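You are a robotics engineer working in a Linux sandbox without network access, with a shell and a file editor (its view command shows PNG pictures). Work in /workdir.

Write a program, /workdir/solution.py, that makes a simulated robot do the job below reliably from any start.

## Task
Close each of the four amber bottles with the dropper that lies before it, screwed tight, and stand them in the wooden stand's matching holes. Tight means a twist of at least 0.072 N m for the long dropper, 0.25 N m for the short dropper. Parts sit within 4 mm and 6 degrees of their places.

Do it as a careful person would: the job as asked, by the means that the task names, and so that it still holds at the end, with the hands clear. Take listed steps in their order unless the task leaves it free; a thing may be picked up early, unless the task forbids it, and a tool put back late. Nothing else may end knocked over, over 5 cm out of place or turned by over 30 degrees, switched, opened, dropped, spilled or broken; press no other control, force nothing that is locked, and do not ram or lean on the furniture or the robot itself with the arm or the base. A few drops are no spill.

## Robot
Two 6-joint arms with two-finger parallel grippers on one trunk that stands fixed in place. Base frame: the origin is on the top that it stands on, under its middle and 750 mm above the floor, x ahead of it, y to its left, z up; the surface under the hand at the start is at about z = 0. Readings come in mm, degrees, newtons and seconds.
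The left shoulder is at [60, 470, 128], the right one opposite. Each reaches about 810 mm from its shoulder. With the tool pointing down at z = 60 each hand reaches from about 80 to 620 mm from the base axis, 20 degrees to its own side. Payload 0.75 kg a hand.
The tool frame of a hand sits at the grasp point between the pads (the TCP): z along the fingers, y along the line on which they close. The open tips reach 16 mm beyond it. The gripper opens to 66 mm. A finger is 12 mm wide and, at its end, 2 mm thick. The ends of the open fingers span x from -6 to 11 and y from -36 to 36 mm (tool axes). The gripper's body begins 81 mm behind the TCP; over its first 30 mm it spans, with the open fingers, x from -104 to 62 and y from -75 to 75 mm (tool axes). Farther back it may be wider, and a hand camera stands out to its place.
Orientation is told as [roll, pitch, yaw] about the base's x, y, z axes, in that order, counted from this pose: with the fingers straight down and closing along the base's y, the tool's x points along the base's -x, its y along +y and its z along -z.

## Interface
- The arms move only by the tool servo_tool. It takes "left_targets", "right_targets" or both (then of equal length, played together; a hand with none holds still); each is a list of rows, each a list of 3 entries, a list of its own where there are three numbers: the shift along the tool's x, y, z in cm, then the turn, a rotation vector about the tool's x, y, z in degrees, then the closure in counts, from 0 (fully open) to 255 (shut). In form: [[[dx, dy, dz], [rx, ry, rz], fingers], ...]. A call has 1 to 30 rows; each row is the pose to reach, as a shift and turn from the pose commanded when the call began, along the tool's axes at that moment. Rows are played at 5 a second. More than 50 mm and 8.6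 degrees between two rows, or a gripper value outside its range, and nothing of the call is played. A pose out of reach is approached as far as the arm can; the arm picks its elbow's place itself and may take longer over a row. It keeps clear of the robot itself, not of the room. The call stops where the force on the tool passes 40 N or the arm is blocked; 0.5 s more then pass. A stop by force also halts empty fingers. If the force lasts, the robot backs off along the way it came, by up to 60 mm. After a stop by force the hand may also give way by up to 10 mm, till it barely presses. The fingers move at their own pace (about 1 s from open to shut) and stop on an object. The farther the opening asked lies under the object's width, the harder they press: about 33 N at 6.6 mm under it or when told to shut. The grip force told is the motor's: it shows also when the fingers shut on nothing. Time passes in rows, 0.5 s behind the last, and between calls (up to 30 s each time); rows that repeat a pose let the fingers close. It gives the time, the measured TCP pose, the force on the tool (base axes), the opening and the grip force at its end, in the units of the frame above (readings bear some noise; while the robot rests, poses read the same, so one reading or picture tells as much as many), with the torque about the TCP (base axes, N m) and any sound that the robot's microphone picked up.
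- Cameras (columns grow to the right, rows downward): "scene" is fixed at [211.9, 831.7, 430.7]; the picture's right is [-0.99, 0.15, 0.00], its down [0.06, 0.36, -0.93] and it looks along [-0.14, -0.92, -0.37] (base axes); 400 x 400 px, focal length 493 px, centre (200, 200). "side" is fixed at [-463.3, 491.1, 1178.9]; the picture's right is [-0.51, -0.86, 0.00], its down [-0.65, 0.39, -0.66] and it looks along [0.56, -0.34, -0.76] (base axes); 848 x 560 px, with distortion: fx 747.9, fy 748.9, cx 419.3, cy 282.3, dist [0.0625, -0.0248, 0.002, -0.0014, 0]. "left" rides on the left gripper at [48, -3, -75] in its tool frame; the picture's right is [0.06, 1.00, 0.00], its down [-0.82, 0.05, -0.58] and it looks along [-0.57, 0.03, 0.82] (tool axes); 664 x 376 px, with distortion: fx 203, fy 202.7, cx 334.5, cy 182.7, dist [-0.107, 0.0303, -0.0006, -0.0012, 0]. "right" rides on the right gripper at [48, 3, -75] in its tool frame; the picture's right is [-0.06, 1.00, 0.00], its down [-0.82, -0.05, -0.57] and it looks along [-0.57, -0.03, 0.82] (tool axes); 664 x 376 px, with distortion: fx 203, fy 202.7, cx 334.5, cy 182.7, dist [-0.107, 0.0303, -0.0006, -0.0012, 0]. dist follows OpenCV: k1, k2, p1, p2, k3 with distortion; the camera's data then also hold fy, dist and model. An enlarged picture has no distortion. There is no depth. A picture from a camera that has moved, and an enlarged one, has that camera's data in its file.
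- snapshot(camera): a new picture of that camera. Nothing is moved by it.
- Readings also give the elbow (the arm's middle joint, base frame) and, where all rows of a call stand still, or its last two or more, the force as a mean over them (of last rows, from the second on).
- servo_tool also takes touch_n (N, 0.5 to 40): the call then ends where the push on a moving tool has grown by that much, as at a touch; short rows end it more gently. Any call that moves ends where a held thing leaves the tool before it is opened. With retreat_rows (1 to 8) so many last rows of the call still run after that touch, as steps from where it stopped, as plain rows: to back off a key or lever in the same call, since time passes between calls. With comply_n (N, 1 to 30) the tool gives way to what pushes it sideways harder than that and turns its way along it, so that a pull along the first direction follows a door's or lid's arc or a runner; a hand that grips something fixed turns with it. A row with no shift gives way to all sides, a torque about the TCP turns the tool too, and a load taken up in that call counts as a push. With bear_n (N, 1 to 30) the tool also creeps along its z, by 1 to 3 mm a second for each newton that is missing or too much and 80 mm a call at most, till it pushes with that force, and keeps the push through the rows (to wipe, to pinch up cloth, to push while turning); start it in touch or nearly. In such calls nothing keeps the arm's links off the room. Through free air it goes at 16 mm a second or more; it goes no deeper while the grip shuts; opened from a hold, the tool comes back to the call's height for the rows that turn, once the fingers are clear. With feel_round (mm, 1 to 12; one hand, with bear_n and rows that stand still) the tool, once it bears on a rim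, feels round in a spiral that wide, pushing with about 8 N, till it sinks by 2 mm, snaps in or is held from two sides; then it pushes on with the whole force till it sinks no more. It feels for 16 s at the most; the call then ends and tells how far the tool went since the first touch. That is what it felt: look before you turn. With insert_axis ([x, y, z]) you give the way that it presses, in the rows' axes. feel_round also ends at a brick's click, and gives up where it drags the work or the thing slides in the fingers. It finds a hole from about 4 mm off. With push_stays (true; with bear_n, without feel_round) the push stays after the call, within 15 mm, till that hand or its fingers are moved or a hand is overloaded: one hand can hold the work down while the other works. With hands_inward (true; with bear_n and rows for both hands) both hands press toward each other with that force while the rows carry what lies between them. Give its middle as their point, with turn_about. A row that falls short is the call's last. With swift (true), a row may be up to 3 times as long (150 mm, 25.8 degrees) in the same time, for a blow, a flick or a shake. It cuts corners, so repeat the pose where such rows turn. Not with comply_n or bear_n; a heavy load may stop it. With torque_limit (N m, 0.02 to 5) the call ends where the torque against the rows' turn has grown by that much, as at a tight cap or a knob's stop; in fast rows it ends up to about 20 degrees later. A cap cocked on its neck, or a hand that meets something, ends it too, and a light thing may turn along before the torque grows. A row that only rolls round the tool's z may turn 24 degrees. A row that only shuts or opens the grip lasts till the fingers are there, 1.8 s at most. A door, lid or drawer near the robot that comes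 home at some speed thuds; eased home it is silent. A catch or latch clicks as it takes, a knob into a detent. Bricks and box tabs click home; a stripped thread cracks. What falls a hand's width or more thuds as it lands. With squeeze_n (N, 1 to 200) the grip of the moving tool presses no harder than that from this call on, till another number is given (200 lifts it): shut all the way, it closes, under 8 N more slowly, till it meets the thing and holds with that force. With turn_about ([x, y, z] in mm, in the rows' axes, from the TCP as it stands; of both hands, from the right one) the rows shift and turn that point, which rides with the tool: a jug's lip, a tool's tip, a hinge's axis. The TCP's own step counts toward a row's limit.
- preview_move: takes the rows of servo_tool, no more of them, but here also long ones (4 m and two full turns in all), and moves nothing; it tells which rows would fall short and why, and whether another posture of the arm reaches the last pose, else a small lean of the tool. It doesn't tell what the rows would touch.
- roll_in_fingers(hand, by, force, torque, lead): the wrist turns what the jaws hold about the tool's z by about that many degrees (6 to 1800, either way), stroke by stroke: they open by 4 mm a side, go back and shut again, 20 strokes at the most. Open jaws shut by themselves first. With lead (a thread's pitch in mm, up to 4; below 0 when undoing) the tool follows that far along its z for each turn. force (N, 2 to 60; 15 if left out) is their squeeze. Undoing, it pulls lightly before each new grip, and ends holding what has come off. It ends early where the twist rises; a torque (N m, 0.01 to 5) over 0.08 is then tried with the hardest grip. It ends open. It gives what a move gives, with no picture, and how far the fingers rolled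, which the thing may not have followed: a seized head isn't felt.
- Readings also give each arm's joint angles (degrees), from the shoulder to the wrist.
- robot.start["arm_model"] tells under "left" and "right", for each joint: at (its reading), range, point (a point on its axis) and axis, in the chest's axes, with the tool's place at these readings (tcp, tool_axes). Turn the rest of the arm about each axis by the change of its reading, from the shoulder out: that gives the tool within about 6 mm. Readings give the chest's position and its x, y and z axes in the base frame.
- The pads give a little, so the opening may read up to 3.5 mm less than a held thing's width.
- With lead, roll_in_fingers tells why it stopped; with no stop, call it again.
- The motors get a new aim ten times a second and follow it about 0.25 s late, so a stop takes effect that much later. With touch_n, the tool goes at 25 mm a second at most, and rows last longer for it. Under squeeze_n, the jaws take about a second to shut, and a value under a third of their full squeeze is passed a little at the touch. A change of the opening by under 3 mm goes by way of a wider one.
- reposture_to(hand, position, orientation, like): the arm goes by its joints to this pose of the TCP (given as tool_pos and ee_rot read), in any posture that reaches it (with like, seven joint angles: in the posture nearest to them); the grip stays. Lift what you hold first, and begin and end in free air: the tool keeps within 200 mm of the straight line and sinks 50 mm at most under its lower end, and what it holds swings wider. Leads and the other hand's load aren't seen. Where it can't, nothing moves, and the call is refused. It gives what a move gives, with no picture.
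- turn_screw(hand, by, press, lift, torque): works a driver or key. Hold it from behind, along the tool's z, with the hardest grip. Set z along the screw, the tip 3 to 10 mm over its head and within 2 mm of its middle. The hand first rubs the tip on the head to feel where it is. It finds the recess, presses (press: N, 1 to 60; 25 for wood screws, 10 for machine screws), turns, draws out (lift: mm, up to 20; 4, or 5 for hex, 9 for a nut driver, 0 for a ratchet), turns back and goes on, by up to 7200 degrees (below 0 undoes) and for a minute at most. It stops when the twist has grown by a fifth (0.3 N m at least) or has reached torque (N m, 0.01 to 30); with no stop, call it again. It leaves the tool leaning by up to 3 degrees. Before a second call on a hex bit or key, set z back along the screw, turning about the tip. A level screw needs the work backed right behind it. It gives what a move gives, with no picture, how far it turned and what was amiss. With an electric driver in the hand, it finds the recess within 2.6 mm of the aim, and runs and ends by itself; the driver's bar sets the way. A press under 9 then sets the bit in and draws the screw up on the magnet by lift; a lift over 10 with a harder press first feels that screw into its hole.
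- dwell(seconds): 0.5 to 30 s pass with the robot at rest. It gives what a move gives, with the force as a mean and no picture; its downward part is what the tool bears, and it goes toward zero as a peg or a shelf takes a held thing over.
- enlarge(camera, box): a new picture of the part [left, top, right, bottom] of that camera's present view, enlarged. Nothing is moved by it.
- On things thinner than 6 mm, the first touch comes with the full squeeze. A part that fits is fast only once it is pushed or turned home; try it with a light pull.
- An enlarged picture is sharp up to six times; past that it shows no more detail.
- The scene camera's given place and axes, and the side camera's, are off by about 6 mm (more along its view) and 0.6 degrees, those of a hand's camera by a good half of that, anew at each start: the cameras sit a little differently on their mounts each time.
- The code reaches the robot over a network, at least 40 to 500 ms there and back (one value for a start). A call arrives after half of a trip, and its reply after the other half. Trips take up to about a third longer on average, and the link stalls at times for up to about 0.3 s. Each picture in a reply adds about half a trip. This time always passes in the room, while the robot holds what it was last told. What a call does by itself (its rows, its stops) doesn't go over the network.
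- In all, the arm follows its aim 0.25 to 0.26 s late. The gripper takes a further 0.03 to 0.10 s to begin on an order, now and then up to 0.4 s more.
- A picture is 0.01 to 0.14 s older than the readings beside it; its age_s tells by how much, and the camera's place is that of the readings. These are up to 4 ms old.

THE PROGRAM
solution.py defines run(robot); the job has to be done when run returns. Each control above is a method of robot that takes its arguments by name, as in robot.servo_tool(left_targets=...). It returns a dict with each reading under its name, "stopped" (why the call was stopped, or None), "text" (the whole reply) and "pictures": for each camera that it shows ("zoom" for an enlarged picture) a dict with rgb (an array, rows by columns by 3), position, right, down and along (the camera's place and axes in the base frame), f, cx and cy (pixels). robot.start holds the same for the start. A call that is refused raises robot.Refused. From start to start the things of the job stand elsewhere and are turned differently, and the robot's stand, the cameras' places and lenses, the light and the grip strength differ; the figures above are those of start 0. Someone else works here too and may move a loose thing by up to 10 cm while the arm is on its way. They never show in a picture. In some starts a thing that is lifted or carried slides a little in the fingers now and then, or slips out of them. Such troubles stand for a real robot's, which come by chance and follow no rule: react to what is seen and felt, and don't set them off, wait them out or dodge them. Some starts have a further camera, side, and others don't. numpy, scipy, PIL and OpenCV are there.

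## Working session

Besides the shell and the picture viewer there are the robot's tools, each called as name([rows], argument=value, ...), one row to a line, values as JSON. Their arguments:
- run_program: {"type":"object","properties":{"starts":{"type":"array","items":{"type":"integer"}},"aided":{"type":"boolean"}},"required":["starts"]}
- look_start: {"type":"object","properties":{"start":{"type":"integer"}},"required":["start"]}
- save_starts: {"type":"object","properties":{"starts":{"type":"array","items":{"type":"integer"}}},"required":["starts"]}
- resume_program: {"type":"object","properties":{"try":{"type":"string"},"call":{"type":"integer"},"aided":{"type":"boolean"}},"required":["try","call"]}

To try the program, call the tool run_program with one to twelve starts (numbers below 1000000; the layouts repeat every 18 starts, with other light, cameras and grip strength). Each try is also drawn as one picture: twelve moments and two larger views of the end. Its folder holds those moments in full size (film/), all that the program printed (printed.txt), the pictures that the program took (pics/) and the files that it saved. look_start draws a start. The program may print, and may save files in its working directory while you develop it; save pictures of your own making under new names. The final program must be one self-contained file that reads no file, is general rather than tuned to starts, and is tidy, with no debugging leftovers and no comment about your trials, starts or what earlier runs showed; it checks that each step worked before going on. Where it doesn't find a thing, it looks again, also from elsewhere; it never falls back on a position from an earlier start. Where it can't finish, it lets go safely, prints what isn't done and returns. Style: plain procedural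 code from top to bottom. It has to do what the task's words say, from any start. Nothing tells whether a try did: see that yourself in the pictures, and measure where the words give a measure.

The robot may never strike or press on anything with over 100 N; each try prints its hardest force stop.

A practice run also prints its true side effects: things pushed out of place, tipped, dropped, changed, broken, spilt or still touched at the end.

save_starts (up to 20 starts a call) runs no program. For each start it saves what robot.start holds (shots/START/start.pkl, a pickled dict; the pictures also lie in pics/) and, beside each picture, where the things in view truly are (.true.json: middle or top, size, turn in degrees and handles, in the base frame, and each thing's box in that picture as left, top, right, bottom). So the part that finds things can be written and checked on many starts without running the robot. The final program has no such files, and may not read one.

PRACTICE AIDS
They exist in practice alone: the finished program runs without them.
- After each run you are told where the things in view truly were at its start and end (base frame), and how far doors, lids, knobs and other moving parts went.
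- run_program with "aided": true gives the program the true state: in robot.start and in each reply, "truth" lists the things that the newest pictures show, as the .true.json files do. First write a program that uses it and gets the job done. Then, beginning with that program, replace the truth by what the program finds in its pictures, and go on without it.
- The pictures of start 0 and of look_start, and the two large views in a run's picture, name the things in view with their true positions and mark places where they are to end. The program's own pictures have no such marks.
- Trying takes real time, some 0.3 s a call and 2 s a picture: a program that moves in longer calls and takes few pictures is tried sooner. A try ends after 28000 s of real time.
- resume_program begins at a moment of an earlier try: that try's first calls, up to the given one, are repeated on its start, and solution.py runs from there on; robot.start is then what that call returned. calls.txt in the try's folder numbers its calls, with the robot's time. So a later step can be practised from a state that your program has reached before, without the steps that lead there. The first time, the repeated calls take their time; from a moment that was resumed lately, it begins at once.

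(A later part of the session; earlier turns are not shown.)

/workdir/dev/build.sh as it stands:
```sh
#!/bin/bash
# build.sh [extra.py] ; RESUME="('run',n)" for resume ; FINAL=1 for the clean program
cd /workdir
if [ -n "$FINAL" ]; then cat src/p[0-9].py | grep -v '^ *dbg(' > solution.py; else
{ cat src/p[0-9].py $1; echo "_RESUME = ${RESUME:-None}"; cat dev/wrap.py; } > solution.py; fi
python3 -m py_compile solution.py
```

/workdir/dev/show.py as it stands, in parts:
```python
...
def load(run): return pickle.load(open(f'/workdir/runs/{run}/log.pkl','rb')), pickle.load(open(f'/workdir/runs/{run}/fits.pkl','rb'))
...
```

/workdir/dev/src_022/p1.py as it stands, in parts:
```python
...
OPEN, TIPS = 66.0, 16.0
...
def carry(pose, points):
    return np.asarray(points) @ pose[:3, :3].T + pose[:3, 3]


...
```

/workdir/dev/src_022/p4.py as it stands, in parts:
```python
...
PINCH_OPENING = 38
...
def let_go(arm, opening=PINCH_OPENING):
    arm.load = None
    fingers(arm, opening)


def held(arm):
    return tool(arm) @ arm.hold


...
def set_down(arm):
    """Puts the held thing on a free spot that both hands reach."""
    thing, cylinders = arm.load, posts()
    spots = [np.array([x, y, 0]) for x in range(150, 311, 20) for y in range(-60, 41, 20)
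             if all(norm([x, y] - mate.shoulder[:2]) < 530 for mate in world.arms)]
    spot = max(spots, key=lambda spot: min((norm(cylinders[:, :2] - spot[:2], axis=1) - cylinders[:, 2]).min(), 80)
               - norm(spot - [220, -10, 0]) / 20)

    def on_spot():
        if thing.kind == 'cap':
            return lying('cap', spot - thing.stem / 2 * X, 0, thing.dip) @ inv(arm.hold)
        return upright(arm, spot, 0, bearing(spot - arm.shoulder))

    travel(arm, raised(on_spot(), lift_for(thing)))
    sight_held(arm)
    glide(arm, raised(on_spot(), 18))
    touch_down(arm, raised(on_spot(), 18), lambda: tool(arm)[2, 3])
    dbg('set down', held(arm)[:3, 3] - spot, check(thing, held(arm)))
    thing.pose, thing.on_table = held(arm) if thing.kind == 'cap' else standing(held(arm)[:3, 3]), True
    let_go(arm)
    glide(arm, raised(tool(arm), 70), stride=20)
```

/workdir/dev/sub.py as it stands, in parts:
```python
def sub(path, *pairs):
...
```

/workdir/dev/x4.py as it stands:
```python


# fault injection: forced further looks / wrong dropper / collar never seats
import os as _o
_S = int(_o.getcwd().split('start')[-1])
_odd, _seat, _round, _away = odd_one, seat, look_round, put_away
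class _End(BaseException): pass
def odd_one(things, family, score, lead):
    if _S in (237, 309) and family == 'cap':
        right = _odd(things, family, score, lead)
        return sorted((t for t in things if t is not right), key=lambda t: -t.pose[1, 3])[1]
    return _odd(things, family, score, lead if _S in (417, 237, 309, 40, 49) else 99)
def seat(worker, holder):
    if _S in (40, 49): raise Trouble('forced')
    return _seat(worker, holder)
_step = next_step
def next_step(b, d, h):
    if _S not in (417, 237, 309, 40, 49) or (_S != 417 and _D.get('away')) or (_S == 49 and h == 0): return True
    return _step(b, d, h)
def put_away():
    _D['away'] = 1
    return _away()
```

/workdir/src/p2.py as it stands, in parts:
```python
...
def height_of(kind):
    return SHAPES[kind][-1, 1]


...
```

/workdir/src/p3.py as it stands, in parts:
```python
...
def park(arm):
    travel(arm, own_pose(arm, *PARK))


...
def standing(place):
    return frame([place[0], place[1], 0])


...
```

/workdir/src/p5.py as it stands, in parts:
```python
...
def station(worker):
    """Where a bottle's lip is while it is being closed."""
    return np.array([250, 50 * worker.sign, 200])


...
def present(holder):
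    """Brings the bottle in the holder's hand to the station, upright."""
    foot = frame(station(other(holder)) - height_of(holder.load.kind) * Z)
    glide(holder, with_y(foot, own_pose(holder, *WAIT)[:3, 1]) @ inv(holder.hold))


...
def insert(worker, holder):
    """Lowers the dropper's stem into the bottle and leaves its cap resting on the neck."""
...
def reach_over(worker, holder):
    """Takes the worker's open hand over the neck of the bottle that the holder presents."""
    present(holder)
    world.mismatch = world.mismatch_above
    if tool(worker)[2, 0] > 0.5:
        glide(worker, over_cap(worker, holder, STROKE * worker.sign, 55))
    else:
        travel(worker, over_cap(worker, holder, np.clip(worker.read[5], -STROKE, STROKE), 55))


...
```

```bash
cd /workdir; cat src/p1.py; cat src/p3.py
```

```text
"""Closes four dropper bottles and stands them in their wooden stand.

Two hands cannot both reach a small bottle on the table, so each one is closed in the air: the
worker hand gives it to the holder hand, fetches the dropper, sets it in and screws it tight.
Poses are 4x4 matrices in the base frame; lengths are in mm and angles in degrees.
"""
from types import SimpleNamespace

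import cv2
import numpy as np
from numpy.linalg import inv, norm
from scipy.ndimage import gaussian_filter1d, map_coordinates
from scipy.optimize import least_squares
from scipy.spatial.transform import Rotation

X, Y, Z = np.eye(3)
DOWN = np.diag([-1.0, 1.0, -1.0])

# The arm. Joints: waist, shoulder, elbow, forearm roll, wrist, hand roll.
UPPER_ARM, FOREARM, HAND = 305.9, 300.0, 199.7
LOWEST = np.array([-170, -85, 12, -168, 20, -170])
HIGHEST = np.array([170, 76, 150, 168, 122, 170])
SLACK = np.array([0.1, 0.5, 0.35, 0.11, 0.11, 0.14])  # how far friction keeps a joint behind its aim
OPEN, TIPS = 66.0, 16.0

world = SimpleNamespace()


class Trouble(Exception):
    """A step did not work."""


# ---------------------------------------------------------------- geometry

def unit(vectors):
    return vectors / (norm(vectors, axis=-1, keepdims=True) + 1e-12)


def turn(vector):
    return cv2.Rodrigues(np.radians(np.array(vector, float)))[0]


def turn_of(axes):
    return Rotation.from_matrix(axes).as_rotvec(degrees=True)


def frame(place, axes=np.eye(3)):
    pose = np.eye(4)
    pose[:3, :3], pose[:3, 3] = axes, place
    return pose


def carry(pose, points):
    return np.asarray(points) @ pose[:3, :3].T + pose[:3, 3]


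def raised(pose, height):
    return frame(height * Z) @ pose


def bearing(vector):
    return np.degrees(np.arctan2(vector[1], vector[0]))


def angle_between(a, b):
    return np.degrees(np.arctan2(norm(np.cross(a, b)), a @ b))


def pointing(azimuth, pitch=90, roll=0):
    """Tool axes that point along an azimuth, `pitch` below the horizontal."""
    return turn(azimuth * Z) @ turn((90 + pitch) * Y) @ turn(roll * Z)


def forward(arm, q):
    """The TCP's pose at joint angles q."""
    waist, forearm = turn(q[0] * Z), turn((q[1] + q[2]) * Y)
    wrist = arm.shoulder + waist @ (UPPER_ARM * turn(q[1] * Y)[:, 2] + FOREARM * forearm[:, 2])
    axes = waist @ forearm @ turn(q[3] * Z) @ turn(q[4] * Y) @ turn(q[5] * Z)
    return frame(wrist + HAND * axes[:, 2], axes)


def joints_for(arm, pose):
    """The joint angles of a pose, with the elbow up and the wrist bent forward."""
    wrist = pose[:3, 3] - HAND * pose[:3, 2] - arm.shoulder
    cosine = (wrist @ wrist - UPPER_ARM ** 2 - FOREARM ** 2) / (2 * UPPER_ARM * FOREARM)
    elbow = np.arccos(np.clip(cosine, -1, 1))
    shoulder = (np.arctan2(norm(wrist[:2]), wrist[2])
                - np.arctan2(FOREARM * np.sin(elbow), UPPER_ARM + FOREARM * np.cos(elbow)))
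    rest = (turn(bearing(wrist) * Z) @ turn(np.degrees(shoulder + elbow) * Y)).T @ pose[:3, :3]
    return np.array([bearing(wrist), np.degrees(shoulder), np.degrees(elbow), bearing(rest[:, 2]),
                     angle_between(rest[:, 2], Z), bearing([-rest[2, 0], rest[2, 1]])])


def within_reach(arm, pose, margin=0):
    q = joints_for(arm, pose) - arm.offset
    return bool(np.all((q > LOWEST + margin) & (q < HIGHEST - margin)))


# ---------------------------------------------------------------- moving

def note(reply):
    """Keeps the readings of a reply."""
    for arm in world.arms:
        axes = Rotation.from_euler('xyz', reply[arm.name + '_ee_rot'], degrees=True).as_matrix()
        arm.read = joints_for(arm, frame(reply[arm.name + '_tool_pos'], axes @ DOWN))
        arm.width = reply[arm.name + '_gripper_width']
    return reply


def as_rows(arm, steps):
    """The robot's form of a list of (shift, turn) steps."""
    return {arm.name + '_targets': [[(np.array(shift) / 10).tolist(), np.array(swivel, float).tolist(), arm.grip]
                                    for shift, swivel in steps]}


def servo(arm, steps, **options):
    """Plays steps of (shift, turn) from the pose commanded last. Checks that nothing held was lost."""
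    reply = note(world.robot.servo_tool(**as_rows(arm, steps), **options))
    if reply['stopped']:
        arm.side = np.zeros(6)
    for hand in world.arms:
        if hand.load and hand.width < 5:
            lost, hand.load = hand.load, None
            lost.pose, lost.missing = tool(hand) @ hand.hold, other(hand).load is not lost
            if lost.missing and lost.dropper and not lost.tight:
                lost.dropper.missing, lost.dropper = True, None
            raise Trouble(f'the {hand.name} hand lost the {lost.name}')
    return reply


def other(arm):
    return world.arms[arm is world.arms[0]]


def tool(arm):
    """Where the TCP truly is: the readings, corrected by the calibration."""
    return forward(arm, arm.read + arm.offset)


def steps_between(a, b, stride):
    shift, swivel = norm(b[:3, 3] - a[:3, 3]), norm(turn_of(a[:3, :3].T @ b[:3, :3]))
    return int(max(shift / stride, swivel / 7.5)) + 1


def play(arm, path):
    """Leads the arm through a list of joint angles, aiming each joint ahead by its slack."""
    while path:
        q, side = arm.read, arm.side
        aim = q + SLACK * side
        back, rows = inv(forward(arm, aim)), []
        while path and len(rows) < 22:
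            goal, path = path[0] - arm.offset, path[1:]
            side = np.clip(side + (goal - q) / 0.04, -1, 1)
            q, last, aim = goal, aim, goal + SLACK * side
            count = steps_between(forward(arm, last), forward(arm, aim), 45)
            for between in np.linspace(last, aim, count + 1)[1:]:
                step = back @ forward(arm, between)
                rows.append((step[:3, 3], turn_of(step[:3, :3])))
        arm.side = side
        if servo(arm, rows + rows[-1:] * (0 if path else 2))['stopped']:
            raise Trouble(f'the {arm.name} arm was stopped')


def glide(arm, pose, stride=30):
    """Moves the TCP along a straight line, `stride` mm a row. Tells how far short of the pose it ends."""
    start = tool(arm)
    shift, swivel = pose[:3, 3] - start[:3, 3], turn_of(pose[:3, :3] @ start[:3, :3].T)
    parts = np.linspace(0, 1, steps_between(start, pose, stride) + 1)[1:]
    poses = [frame(start[:3, 3] + part * shift, turn(part * swivel) @ start[:3, :3]) for part in parts]
    play(arm, [joints_for(arm, between) for between in poses])
    return norm(tool(arm)[:3, 3] - pose[:3, 3])


def joint_path(arm, start, end):
    count = 1
    while True:
        path = list(np.linspace(start, end, count + 1))
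        poses = [forward(arm, q) for q in path]
        if all(steps_between(a, b, 36) == 1 for a, b in zip(poses, poses[1:])):
            return path[1:]
        count += 1 + count // 8


def swing(arm, *poses):
    """Moves through free air joint by joint, by way of the given poses."""
    stops = [arm.read + arm.offset] + [joints_for(arm, pose) for pose in poses]
    play(arm, [q for a, b in zip(stops, stops[1:]) for q in joint_path(arm, a, b)])
    if norm(tool(arm)[:3, 3] - poses[-1][:3, 3]) > 20:
        raise Trouble(f'the {arm.name} arm was held up on its way')


def allowed(arm, *poses):
    """Whether the robot would let the hand pass through the poses, or hold it off its own body."""
    stops = [arm.read] + [joints_for(arm, pose) - arm.offset for pose in poses]
    steps = [inv(forward(arm, arm.read)) @ forward(arm, q)
             for a, b in zip(stops, stops[1:]) for q in np.linspace(a, b, 6)[1:]]
    reply = world.robot.preview_move(**as_rows(arm, [(step[:3, 3], turn_of(step[:3, :3])) for step in steps]))
    dbg('preview', reply['text'][:200], when='fall short' in reply['text'])
    return 'fall short' not in reply['text']


def settle(arm, pose, tolerance=1.0):
    """Works off what friction has left of a move in free air."""
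    for _ in range(3):
        error = inv(tool(arm)) @ pose
        if norm(error[:3, 3]) < tolerance and norm(turn_of(error[:3, :3])) < 0.6 * tolerance:
            return
        glide(arm, pose)


def touch_down(arm, pose, level, lowest=-np.inf):
    """Lowers the hand from a pose in short steps till its load bears on something, then eases off.

    `level` tells how high the load is, and `lowest` where that is low enough. Gives the last level.
    """
    levels = [level()]
    while len(levels) < 3 or (levels[-2] - levels[-1] > 2.5 and levels[-1] > lowest and len(levels) < 11):
        if len(levels) > 2:
            pose = tool(arm)
        glide(arm, raised(pose, tool(arm)[2, 3] - pose[2, 3] - 6), stride=4)
        levels.append(level())
    dbg(' touch', np.array(levels))
    glide(arm, raised(tool(arm), max(10 - levels[-3] + levels[-1], 0)), stride=4)
    return levels[-1]


def roll(arm, angle, pace=23, press=0, **options):
    """Rolls the hand to an angle of its last joint, `pace` degrees a row, pressed `press` mm ahead."""
    parts = np.linspace(0, angle - arm.read[5], int(abs(angle - arm.read[5]) / pace) + 2)
    return servo(arm, [(press * Z, part * Z) for part in parts], **options)


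def fingers(arm, opening, squeeze=200):
    """Sets the fingers' opening; 0 shuts them on what is between them."""
    arm.grip = max(int(round(255 * (1 - opening / OPEN))), 0)
    servo(arm, np.zeros((2, 2, 3)), squeeze_n=squeeze)


# ---------------------------------------------------------------- finding the things

# Poses of the left hand (x, y, z, azimuth, pitch, roll); the right hand's are their mirror images.
PARK = (250, 400, 260, -20, 90, 0)
WAIT = (255, 310, 220, -92, 0, 0)
VIEWPOINTS = [(190, 380, 290, 20, 90, 0), (190, 150, 230, -120, 30, 180), (260, 280, 280, 70, 90, 0),
              (190, 50, 280, 0, 75, 0), (170, 160, 230, -20, 60, 0), (290, 30, 250, -175, 90, 0),
              (160, 260, 250, 20, 90, 180), (250, 220, 220, -120, 45, 0)]
SIDES = (0, 70, -70)  # how far to the left of a thing the hand goes for its first, second and third close look


def own_pose(arm, x, y, z, azimuth, pitch, roll):
    return frame([x, y * arm.sign, z], pointing(azimuth * arm.sign, pitch, roll * arm.sign))


def park(arm):
    travel(arm, own_pose(arm, *PARK))


def withdraw():
    for arm in world.arms:
        park(arm)
    return True


def stand_by(arm):
    """Takes an arm out of the other's way."""
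    if not arm.load:
        park(arm)
    elif from_side(arm) and tool(arm)[2, 2] > -0.5:
        glide(arm, own_pose(arm, *WAIT))
    elif from_side(arm):
        travel(arm, own_pose(arm, *WAIT))


def get_ready(robot):
    start = robot.start
    world.robot, world.things, world.stand, world.far_edge = robot, [], None, 370
    world.mismatch = world.mismatch_above = np.zeros(3)
    world.arms = [SimpleNamespace(name=name, sign=sign, offset=np.zeros(6), fitted=np.zeros(12),
                                  side=np.zeros(6), grip=0, load=None) for name, sign in (('left', 1), ('right', -1))]
    for arm in world.arms:
        arm.shoulder = np.add(start['chest position'], start['arm_model'][arm.name]['point'][1])
    note(start)
    for arm in world.arms:
        picture = start['pictures'][arm.name]
        arm.mount = arm.rough_mount = arm.told_mount = inv(tool(arm)) @ camera_frame(picture)
        arm.lens = np.array([[picture['f'], 0, picture['cx']],
                             [0, picture.get('fy', picture['f']), picture['cy']], [0, 0, 1]])
        arm.distortion = np.array(picture.get('dist', np.zeros(5)), float)
        arm.size = np.array(picture['rgb'].shape[1::-1])


def learn_table(arm, views):
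    """Notes how the bare table looks to this camera."""
    def usual(name):
        values = []
        for view in views:
            rows, columns = np.mgrid[:view.bright.shape[0] // 2:8, :view.bright.shape[1]:8].reshape(2, -1)
            places = np.array([on_level(view, spot, 0) for spot in np.c_[columns, rows]])
            bare = (np.abs(places[:, 0] - 240) < 130) & (np.abs(places[:, 1] - 120) < 300)
            values.append(getattr(view, name)[rows[bare], columns[bare]])
        return np.median(np.concatenate(values))

    arm.table_bright, arm.table_amber, arm.table_red = usual('bright'), usual('amber'), usual('red')


def survey():
    """Looks over the table from many sides; calibrates both arms on the bottles and caps seen."""
    marks = []
    for arm in world.arms:
        views, tips = [], []
        for i, viewpoint in enumerate(VIEWPOINTS):
            swing(arm, own_pose(arm, *viewpoint))
            views.append(look(arm, WIDE))
            if i in (2, 5, 6):
                tips.append(look(arm, FINGERTIPS))
        swing(arm, own_pose(arm, *PARK))
        locate_camera(arm, tips)
        learn_table(arm, views)
        arm.views = views
    waiting = [view for arm in world.arms for view in arm.views]
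    for view in waiting:
        view.count = len(blobs(view))
    for view in sorted(waiting, key=lambda view: (-view.arm.sign, -view.count)):
        view.pose = forward(view.arm, view.read + view.arm.offset) @ view.arm.mount
        match(blobs(view), marks)
        if any(len(mark.blobs) > 1 for mark in marks):
            adjust([mark for mark in marks if len(mark.blobs) > 1])
    return marks


def standing(place):
    return frame([place[0], place[1], 0])


def lying(kind, place, azimuth, dip=0):
    """The pose of a thing that lies with its middle at a place and its stem or foot along an azimuth."""
    axes = turn(azimuth * Z) @ turn((dip - 90) * Y)
    return frame([place[0], place[1], radius_of(kind) + dip / 4], axes) @ frame(-middle_height(kind) * Z)


def lies(thing):
    return abs(thing.pose[2, 2]) < 0.5


def middle_height(kind):
    return 15 if kind == 'cap' else height_of(kind) / 2


def middle_of(thing):
    return carry(thing.pose, middle_height(thing.kind) * Z)


def top_of(bottle):
    """How tall a bottle is, with its dropper if that is on it."""
    return height_of(bottle.kind) + (height_of('cap') - RESTING if bottle.dropper else 0)


def cap_on(bottle, pose):
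    """The pose of the cap on a bottle that has the given pose."""
    return pose @ frame((height_of(bottle.kind) - (SCREWED if bottle.tight else RESTING)) * Z)


def nearer_arm(place):
    return min(world.arms, key=lambda arm: norm(place - arm.shoulder))


def go_see(arm, place):
    """Takes a hand to where its camera has a place on the table in clear view."""
    for pitch in (70, 80, 90, 100, 110, 60, 50, 40):
        axes = pointing(bearing(place - arm.shoulder), pitch)
        pose = frame(place - axes[:, 2] * (210 - place[2]) / -axes[2, 2], axes)
        if within_reach(arm, pose, 5) and norm((carry(pose, -HAND * Z) - arm.shoulder)[:2]) > 170:
            break
    travel(arm, forward(arm, drawn_back(arm, pose)))


def fit_lying(view, kind, place):
    """The pose of a thing that lies near a place, whichever way it points, and how well it fits."""
    azimuth = max(range(0, 360, 15), key=lambda way: slide_onto(view, kind, lying(kind, place, way), 20)[1])
    return max((fit_shape(view, kind, lying(kind, place, way), [2, 10, 10, 10, 2], span=20)
                for way in (azimuth, azimuth + 180)), key=lambda fit: fit[1])


def fit_standing(view, kind, place, **options):
    return fit_shape(view, kind, standing(place), [10, 10, 1.5, 0.3, 0.3], span=25, **options)


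def inspect(family, place, aside):
    """Looks closely at what may be a bottle or a dropper, from `aside` mm to the left. None if it is neither."""
    arm = nearer_arm(place)
    park(other(arm))
    go_see(arm, place + aside * Y)
    thing = SimpleNamespace(on_table=True, missing=False, blocked=[], stem=0, dip=0,
                            dropper=None, turned=0, tight=False, placed=False)
    if family == 'cap':
        thing.kind = 'cap'
        thing.pose, share = fit_lying(look_at(arm, [place], 42), 'cap', place)
        if share > 0.45:
            thing.view = look_at(arm, carry(thing.pose, [[0, 0, 0], [0, 0, -LONG_STEM]]), 15)
    else:
        kinds = ('large',) if family == 'large' else ('slim', 'squat')
        thing.view = look_at(arm, carry(standing(place), [[0, 0, 0], [0, 0, height_of(kinds[0])]]), 38)
        fits = [fit_standing(thing.view, kind, place) for kind in kinds]
        (thing.pose, share), thing.kind = max(zip(fits, kinds), key=lambda pair: pair[0][1])
    dbg('inspect', arm.name, family, place, middle_of(thing), share, check(thing))
    return thing if share > 0.45 else None


def slimness(bottle):
    """How much better the slim outline fits a small bottle's picture than the squat one."""
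    slim, squat = (fit_standing(bottle.view, kind, middle_of(bottle), swell=0.05)[1] for kind in ('slim', 'squat'))
    return slim - squat


def odd_one(things, family, score, lead):
    """The thing that scores highest. Looks from other sides too if it is not `lead` ahead of the rest."""
    totals = np.array([score(thing) for thing in things])
    for aside in SIDES[1:]:
        dbg('odd one', family, 100 * totals)
        if np.diff(np.sort(totals))[-1] > lead:
            break
        seen = [inspect(family, middle_of(thing), aside) for thing in things]
        totals += [score(thing) if thing else 0 for thing in seen]
        withdraw()
    dbg('odd one', family, 100 * totals, check(things[np.argmax(totals)]))
    return things[np.argmax(totals)]


def pair_up(large, small, droppers):
    """Tells the parts apart and gives each bottle its dropper.

    The droppers lie in a row from left to right; of the two like bottles each gets the nearer one.
    """
    slim = odd_one(small, 'small', slimness, 0.2)
    squat = [thing for thing in small if thing is not slim]
    long = odd_one(droppers, 'cap', lambda thing: stem_contrast(thing.view, thing.pose), 0.008)
    short = sorted((thing for thing in droppers if thing is not long), key=lambda thing: -thing.pose[1, 3])
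    for bottle, kind in zip([large, slim] + squat, ('large', 'slim', 'squat', 'squat')):
        bottle.kind, bottle.name = kind, f'{kind} bottle'
    long.name, long.stem, long.dip = 'long dropper', LONG_STEM, 5
    for dropper in short:
        dropper.name, dropper.stem = 'short dropper', SHORT_STEM
    squat = min(squat, squat[::-1], key=lambda order: sum(
        norm(middle_of(bottle) - middle_of(dropper)) ** 2 for bottle, dropper in zip(order, short[1:])))
    return list(zip([large, slim] + squat, [long] + short))


def find_things():
    """Finds the four bottles and the four droppers. Gives them as pairs, in the order of the stand's holes."""
    found = {'large': [], 'small': [], 'cap': []}
    wanted = {'large': 1, 'small': 3, 'cap': 4}
    for aside in SIDES:
        marks = survey()
        while True:
            due = [mark for family in wanted for mark in sorted(
                (mark for mark in marks if mark.family == family and all(
                    norm((mark.place - middle_of(thing))[:2]) > 30 for thing in found[family])),
                key=lambda mark: -len(mark.blobs))[:wanted[family] - len(found[family])]]
            if not due:
                break
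            mark = max(due, key=lambda mark: mark.place[1])
            marks = [rest for rest in marks if rest is not mark]
            thing = inspect(mark.family, mark.place, aside)
            if thing and all(norm(middle_of(thing) - middle_of(known)) > 15 for known in found[mark.family]):
                found[mark.family].append(thing)
                world.things.append(thing)
        withdraw()
        if all(len(found[family]) == wanted[family] for family in wanted):
            return pair_up(found['large'][0], found['small'], found['cap'])
    raise Trouble('not all bottles and droppers were found')


def find_again(thing):
    """Searches the table for a thing that is no longer where it was, beginning where it was last."""
    family = 'small' if thing.kind in ('slim', 'squat') else thing.kind
    free = [arm for arm in world.arms if not arm.load]
    known = [middle_of(rest) for rest in world.things if rest is not thing and rest.on_table
             and (rest.kind == 'cap') == (thing.kind == 'cap')]
    last = np.r_[np.clip(middle_of(thing)[:2], [100, -200], [380, 480]), 10]
    places = sorted((np.array([x, y, 10]) for x in (140, 320) for y in (-150, 50, 230, 410)),
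                    key=lambda place: norm(place - last))
    for place in [last] + places:
        arm = min(free, key=lambda arm: norm(place - arm.shoulder))
        stand_by(other(arm))
        go_see(arm, place)
        for blob in sorted(blobs(look(arm, WIDE)), key=lambda blob: norm(blob.place - last)):
            if blob.family == family and all(norm((blob.place - rest)[:2]) > 25 for rest in known):
                go_see(arm, blob.place)
                view = look_at(arm, [blob.place], 27 + middle_height(thing.kind))
                pose, share = fit_lying(view, thing.kind, blob.place)
                if family != 'cap' and share < 0.55:
                    pose, share = fit_standing(view, thing.kind, blob.place)
                dbg('again', arm.name, thing.kind, blob.place, pose[:3, 2], share, check(thing, pose))
                if share > 0.4 and all(norm(carry(pose, middle_height(thing.kind) * Z) - rest) > 15 for rest in known):
                    thing.pose, thing.on_table, thing.missing = pose, True, False
                    return
    raise Trouble(f'the {thing.name} is nowhere to be seen')


def move_stand(pose):
    """Notes the stand's pose; the bottles in it go along."""
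    for thing in world.things:
        if thing.placed:
            thing.pose = pose @ inv(world.stand) @ thing.pose
    world.stand = pose


def find_stand(arm):
    """Finds the wooden stand on the arm's own side of the table."""
    for x, y, z in ((330, 300, 280), (280, 180, 280), (330, 420, 280), (220, 300, 280)):
        travel(arm, own_pose(arm, x, y, z, 0, 90, 0))
        view = look(arm, WIDE)
        pose = place_stand(view, tool(arm)[:3, 3])
        if pose is not None:
            pose, length = fit_stand(look_at(arm, carry(pose, [-STAND, STAND]), 15), pose)
            dbg('stand', pose[:3, 3], bearing(pose[:3, 0]), length)
            if length > 300:
                move_stand(pose)
                return
    raise Trouble('the stand was not found')
```

```bash
cd /workdir; cat dev/sub.py; python3 - <<'EOF'
import sys
sys.path.insert(0,'dev')
from sub import sub
sub('src/p5.py', ('''    """Takes the worker's open hand over the neck of the bottle that the holder presents."""
    present(holder)
''','''    """Takes the worker's open hand over the neck of the bottle that the holder presents."""
    if norm(carry(held(holder), height_of(holder.load.kind) * Z) - station(worker)) > 30:
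        park(worker)
    present(holder)
'''))
sub('src/p4.py', ('''standing(held(arm)[:3, 3]), True
    let_go(arm)
''','''standing(held(arm)[:3, 3]), True
    let_go(arm, np.clip(arm.width + 18, PINCH_OPENING, OPEN))
'''))
EOF
grep -n "park(worker)" -B3 -A3 src/p5.py; grep -n "arm.width + 18" src/p4.py
dev/build.sh && timeout 500 python3 -W ignore dev/mock.py 17 3 | tail -20
```

```text
def sub(path, *pairs):
    path='/workdir/'+path; s=open(path).read()
    for a,b in pairs:
        if isinstance(a,tuple):
            i=s.index(a[0]); k=s.index(a[1],i) if a[1] else len(s); s=s[:i]+b+s[k:]
        else:
            assert s.count(a)==1,(path,a,s.count(a))
            s=s.replace(a,b)
    open(path,'w').write(s)
176-def reach_over(worker, holder):
177-    """Takes the worker's open hand over the neck of the bottle that the holder presents."""
178-    if norm(carry(held(holder), height_of(holder.load.kind) * Z) - station(worker)) > 30:
179:        park(worker)
180-    present(holder)
181-    world.mismatch = world.mismatch_above
182-    if tool(worker)[2, 0] > 0.5:
268:    let_go(arm, np.clip(arm.width + 18, PINCH_OPENING, OPEN))
17 0 348 4 []
17 1 497 4 []
3 0 361 4 []
3 1 451 4 ['reach left glide/draw_back', 'reach left swing/travel', 'reach right glide/draw_back', 'reach right swing/travel']
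```

```bash
cd /workdir; dev/build.sh dev/x4.py && tail -5 solution.py
```

```text
    _D['proxy'] = p = _Proxy(robot, old, upto); _D['file'] = open('dbg.txt', 'w') if robot else None
    try: _run0(p)
    except Exception: dbg(_tb.format_exc()); print(_tb.format_exc()[-600:])
    finally:
        if robot: _pk.dump(p.log, open('log.pkl', 'wb')); _pk.dump(_D.get('fits', []), open('fits.pkl', 'wb')); dbg('real', _tm.time() - _D['t0'])
```

run_program(starts=[40,49,309], aided=true)

```text
start 40: the program ran to its end; ended at 385 s after 238 calls; force stops 0; side effects: none; picture: runs/025_start40/film.png
truly, at the start (base frame, mm): large dropper bottle middle [179.0, 351.0, 56.0], turned 41.0 degrees; slim dropper bottle middle [189.0, 127.0, 29.0], turned -69.0 degrees; squat dropper bottle middle [203.0, -61.0, 28.0], turned -29.0 degrees; squat dropper bottle middle [293.0, -106.0, 28.0], turned -40.0 degrees; long dropper middle [134.0, 300.0, 8.0], turned -135.0 degrees; short dropper middle [281.0, 212.0, 10.0], turned -112.0 degrees; short dropper middle [270.0, 108.0, 10.0], turned -113.0 degrees; short dropper middle [376.0, -92.0, 10.0], turned -87.0 degrees; perfume cap middle [463.0, 184.0, 159.0], turned -82.0 degrees; deodorant cap middle [459.0, 8.0, 100.0], turned -94.0 degrees; perfume bottle middle [463.0, 184.0, 111.0], turned -82.0 degrees; organiser lid middle [493.0, 168.0, 121.0], turned to -0.0 degrees (shut 0.0, open 67.0); roll-on deodorant middle [459.0, 8.0, 57.0], turned -94.0 degrees; swivel mirror middle [546.0, 169.0, 239.0], turned to 124.1 degrees (shut 0.0, open 180.0); organiser top drawer middle [496.0, 169.0, 80.0], slid to 0.0 (shut 0.0, open 140.0); make-up organiser middle [505.0, 168.0, 129.0],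 turned -90.0 degrees
truly, at the end (base frame, mm): large dropper bottle middle [145.0, 35.0, 56.0], turned 8.0 degrees; slim dropper bottle middle [189.0, 127.0, 29.0], turned -69.0 degrees; squat dropper bottle middle [203.0, -61.0, 28.0], turned -29.0 degrees; squat dropper bottle middle [293.0, -106.0, 28.0], turned -40.0 degrees; long dropper middle [277.0, -3.0, 8.0], turned -88.0 degrees; short dropper middle [281.0, 212.0, 10.0], turned -112.0 degrees; short dropper middle [270.0, 108.0, 10.0], turned -113.0 degrees; short dropper middle [376.0, -92.0, 10.0], turned -87.0 degrees; wooden bottle stand middle [350.0, -360.0, 12.0], turned -90.0 degrees; glass stirring rod middle [215.0, -500.0, 3.0], turned -82.0 degrees; small beaker middle [350.0, -550.0, 34.0], turned -60.0 degrees; oil pump middle [511.0, -520.0, 183.0], slid to -0.0 (shut 0.0, open 15.0); perfume cap middle [463.0, 184.0, 159.0], turned -82.0 degrees; perfume bottle middle [463.0, 184.0, 111.0], turned -82.0 degrees; organiser lid middle [493.0, 168.0, 121.0], turned to -0.0 degrees (shut 0.0, open 67.0); jojoba pump bottle middle [525.0, -520.0, 80.0], turned -90.0 degrees
truly, parts that move: organiser lid turns from 0 (shut) to 67 (open) degrees: -0 at the start, -0 to -0 on the way, -0 at the end; swivel mirror turns from 0 (shut) to 180 (open) degrees: 124.1 at the start, 124.1 to 124.1 on the way, 124.1 at the end; organiser top drawer slides from 0 (shut) to 140 (open) mm: 0 at the start, 0 to 0 on the way, 0 at the end; oil pump slides from 0 (shut) to 15 (open) mm: -0 at the start, -0 to -0 on the way, -0 at the end; organiser bottom drawer slides from 0 (shut) to 140 (open) mm: 0 at the start, 0 to 0 on the way, 0 at the end
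Trouble: forced.
Trouble: forced.
Trouble: forced.
Trouble: forced.
Trouble: forced.
Not done: the large bottle is not closed and in its hole.

start 49: the program ran to its end; ended at 387 s after 222 calls; force stops 0; side effects: none; picture: runs/025_start49/film.png
truly, at the start (base frame, mm): large dropper bottle middle [185.0, 246.0, 56.0], turned 177.0 degrees; slim dropper bottle middle [352.0, 447.0, 29.0], turned 161.0 degrees; squat dropper bottle middle [304.0, -90.0, 28.0], turned 112.0 degrees; squat dropper bottle middle [412.0, -29.0, 28.0], turned -124.0 degrees; long dropper middle [248.0, 365.0, 8.0], turned -82.0 degrees; short dropper middle [285.0, 256.0, 10.0], turned -156.0 degrees; short dropper middle [197.0, 55.0, 10.0], turned -82.0 degrees; short dropper middle [332.0, 30.0, 10.0], turned -89.0 degrees; perfume cap middle [513.0, 234.0, 159.0], turned -82.0 degrees; deodorant cap middle [509.0, 58.0, 100.0], turned -94.0 degrees; perfume bottle middle [513.0, 234.0, 111.0], turned -82.0 degrees; organiser lid middle [543.0, 218.0, 121.0], turned to -0.0 degrees (shut 0.0, open 67.0); roll-on deodorant middle [509.0, 58.0, 57.0], turned -94.0 degrees; swivel mirror middle [596.0, 219.0, 239.0], turned to 124.1 degrees (shut 0.0, open 180.0); organiser top drawer middle [546.0, 219.0, 80.0], slid to 0.0 (shut 0.0, open 140.0); make-up organiser middle [555.0, 218.0, 129.0], turned -90.0 degrees
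truly, at the end (base frame, mm): large dropper bottle middle [185.0, 246.0, 56.0], turned 177.0 degrees; slim dropper bottle middle [252.0, 2.0, 29.0], turned 129.0 degrees; squat dropper bottle middle [304.0, -90.0, 28.0], turned 112.0 degrees; squat dropper bottle middle [412.0, -29.0, 28.0], turned -124.0 degrees; long dropper middle [248.0, 365.0, 8.0], turned -82.0 degrees; short dropper middle [185.0, -42.0, 11.0], turned -90.0 degrees; short dropper middle [197.0, 55.0, 10.0], turned -82.0 degrees; short dropper middle [332.0, 30.0, 10.0], turned -89.0 degrees; glass stirring rod middle [265.0, -450.0, 3.0], turned -82.0 degrees; small beaker middle [400.0, -500.0, 34.0], turned -60.0 degrees; wooden bottle stand middle [400.0, -310.0, 12.0], turned -90.0 degrees; oil pump middle [561.0, -470.0, 183.0], slid to -0.0 (shut 0.0, open 15.0); perfume cap middle [513.0, 234.0, 159.0], turned -82.0 degrees; perfume bottle middle [513.0, 234.0, 111.0], turned -82.0 degrees; organiser lid middle [543.0, 218.0, 121.0], turned to -0.0 degrees (shut 0.0, open 67.0); jojoba pump bottle middle [575.0, -470.0, 80.0], turned -90.0 degrees
truly, parts that move: organiser lid turns from 0 (shut) to 67 (open) degrees: -0 at the start, -0 to -0 on the way, -0 at the end; swivel mirror turns from 0 (shut) to 180 (open) degrees: 124.1 at the start, 124.1 to 124.1 on the way, 124.1 at the end; organiser top drawer slides from 0 (shut) to 140 (open) mm: 0 at the start, 0 to 0 on the way, 0 at the end; oil pump slides from 0 (shut) to 15 (open) mm: -0 at the start, -0 to -0 on the way, -0 at the end; organiser bottom drawer slides from 0 (shut) to 140 (open) mm: 0 at the start, 0 to 0 on the way, 0 at the end
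Trouble: forced.
Trouble: forced.
Trouble: forced.
Trouble: forced.
Trouble: forced.
Not done: the slim bottle is not closed and in its hole.

start 309: the program ran to its end; ended at 618 s after 402 calls; force stops 0; side effects: none; picture: runs/025_start309/film.png
truly, at the start (base frame, mm): large dropper bottle middle [279.0, 344.0, 56.0], turned 165.0 degrees; slim dropper bottle middle [272.0, 188.0, 29.0], turned 80.0 degrees; squat dropper bottle middle [272.0, 111.0, 28.0], turned 48.0 degrees; squat dropper bottle middle [228.0, -56.0, 28.0], turned -111.0 degrees; long dropper middle [221.0, 271.0, 8.0], turned -101.0 degrees; short dropper middle [366.0, 243.0, 10.0], turned -104.0 degrees; short dropper middle [235.0, 110.0, 10.0], turned -115.0 degrees; short dropper middle [284.0, -100.0, 10.0], turned -130.0 degrees; perfume cap middle [513.0, 184.0, 159.0], turned -82.0 degrees; perfume bottle middle [513.0, 184.0, 111.0], turned -82.0 degrees; deodorant cap middle [509.0, 8.0, 100.0], turned -94.0 degrees; organiser lid middle [543.0, 168.0, 121.0], turned to -0.0 degrees (shut 0.0, open 67.0); roll-on deodorant middle [509.0, 8.0, 57.0], turned -94.0 degrees; swivel mirror middle [596.0, 169.0, 239.0], turned to 124.1 degrees (shut 0.0, open 180.0); organiser top drawer middle [546.0, 169.0, 80.0], slid to 0.0 (shut 0.0, open 140.0); make-up organiser middle [555.0, 168.0, 129.0], turned -90.0 degrees
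truly, at the end (base frame, mm): large dropper bottle middle [401.0, -285.0, 62.0], turned 131.0 degrees; slim dropper bottle middle [290.0, 3.0, 29.0], turned 72.0 degrees; squat dropper bottle middle [272.0, 111.0, 28.0], turned 48.0 degrees; squat dropper bottle middle [228.0, -56.0, 28.0], turned -111.0 degrees; long dropper middle [192.0, 19.0, 8.0], turned -90.0 degrees; short dropper middle [366.0, 243.0, 10.0], turned -104.0 degrees; short dropper middle [401.0, -285.0, 106.0], turned -47.0 degrees; short dropper middle [284.0, -100.0, 10.0], turned -130.0 degrees; glass stirring rod middle [265.0, -500.0, 3.0], turned -82.0 degrees; wooden bottle stand middle [400.0, -360.0, 12.0], turned -90.0 degrees; small beaker middle [400.0, -550.0, 34.0], turned -60.0 degrees; oil pump middle [561.0, -520.0, 183.0], slid to -0.0 (shut 0.0, open 15.0); perfume cap middle [513.0, 184.0, 159.0], turned -82.0 degrees; perfume bottle middle [513.0, 184.0, 111.0], turned -82.0 degrees; jojoba pump bottle middle [575.0, -520.0, 80.0], turned -90.0 degrees; organiser lid middle [543.0, 168.0, 121.0], turned to -0.0 degrees (shut 0.0, open 67.0)
truly, parts that move: organiser lid turns from 0 (shut) to 67 (open) degrees: -0 at the start, -0 to -0 on the way, -0 at the end; swivel mirror turns from 0 (shut) to 180 (open) degrees: 124.1 at the start, 124.1 to 124.1 on the way, 124.1 at the end; organiser top drawer slides from 0 (shut) to 140 (open) mm: 0 at the start, 0 to 0 on the way, 0 at the end; organiser bottom drawer slides from 0 (shut) to 140 (open) mm: 0 at the start, 0 to 0 on the way, 0 at the end; oil pump slides from 0 (shut) to 15 (open) mm: -0 at the start, -0 to -0 on the way, -0 at the end
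Trouble: the stem has met the lip.
Trouble: the stem has met the lip.
Trouble: the stem has met the lip.
Trouble: the stem has met the lip.
Trouble: the short dropper leans too far in the fingers.
Not done: the slim bottle is not closed and in its hole.
```

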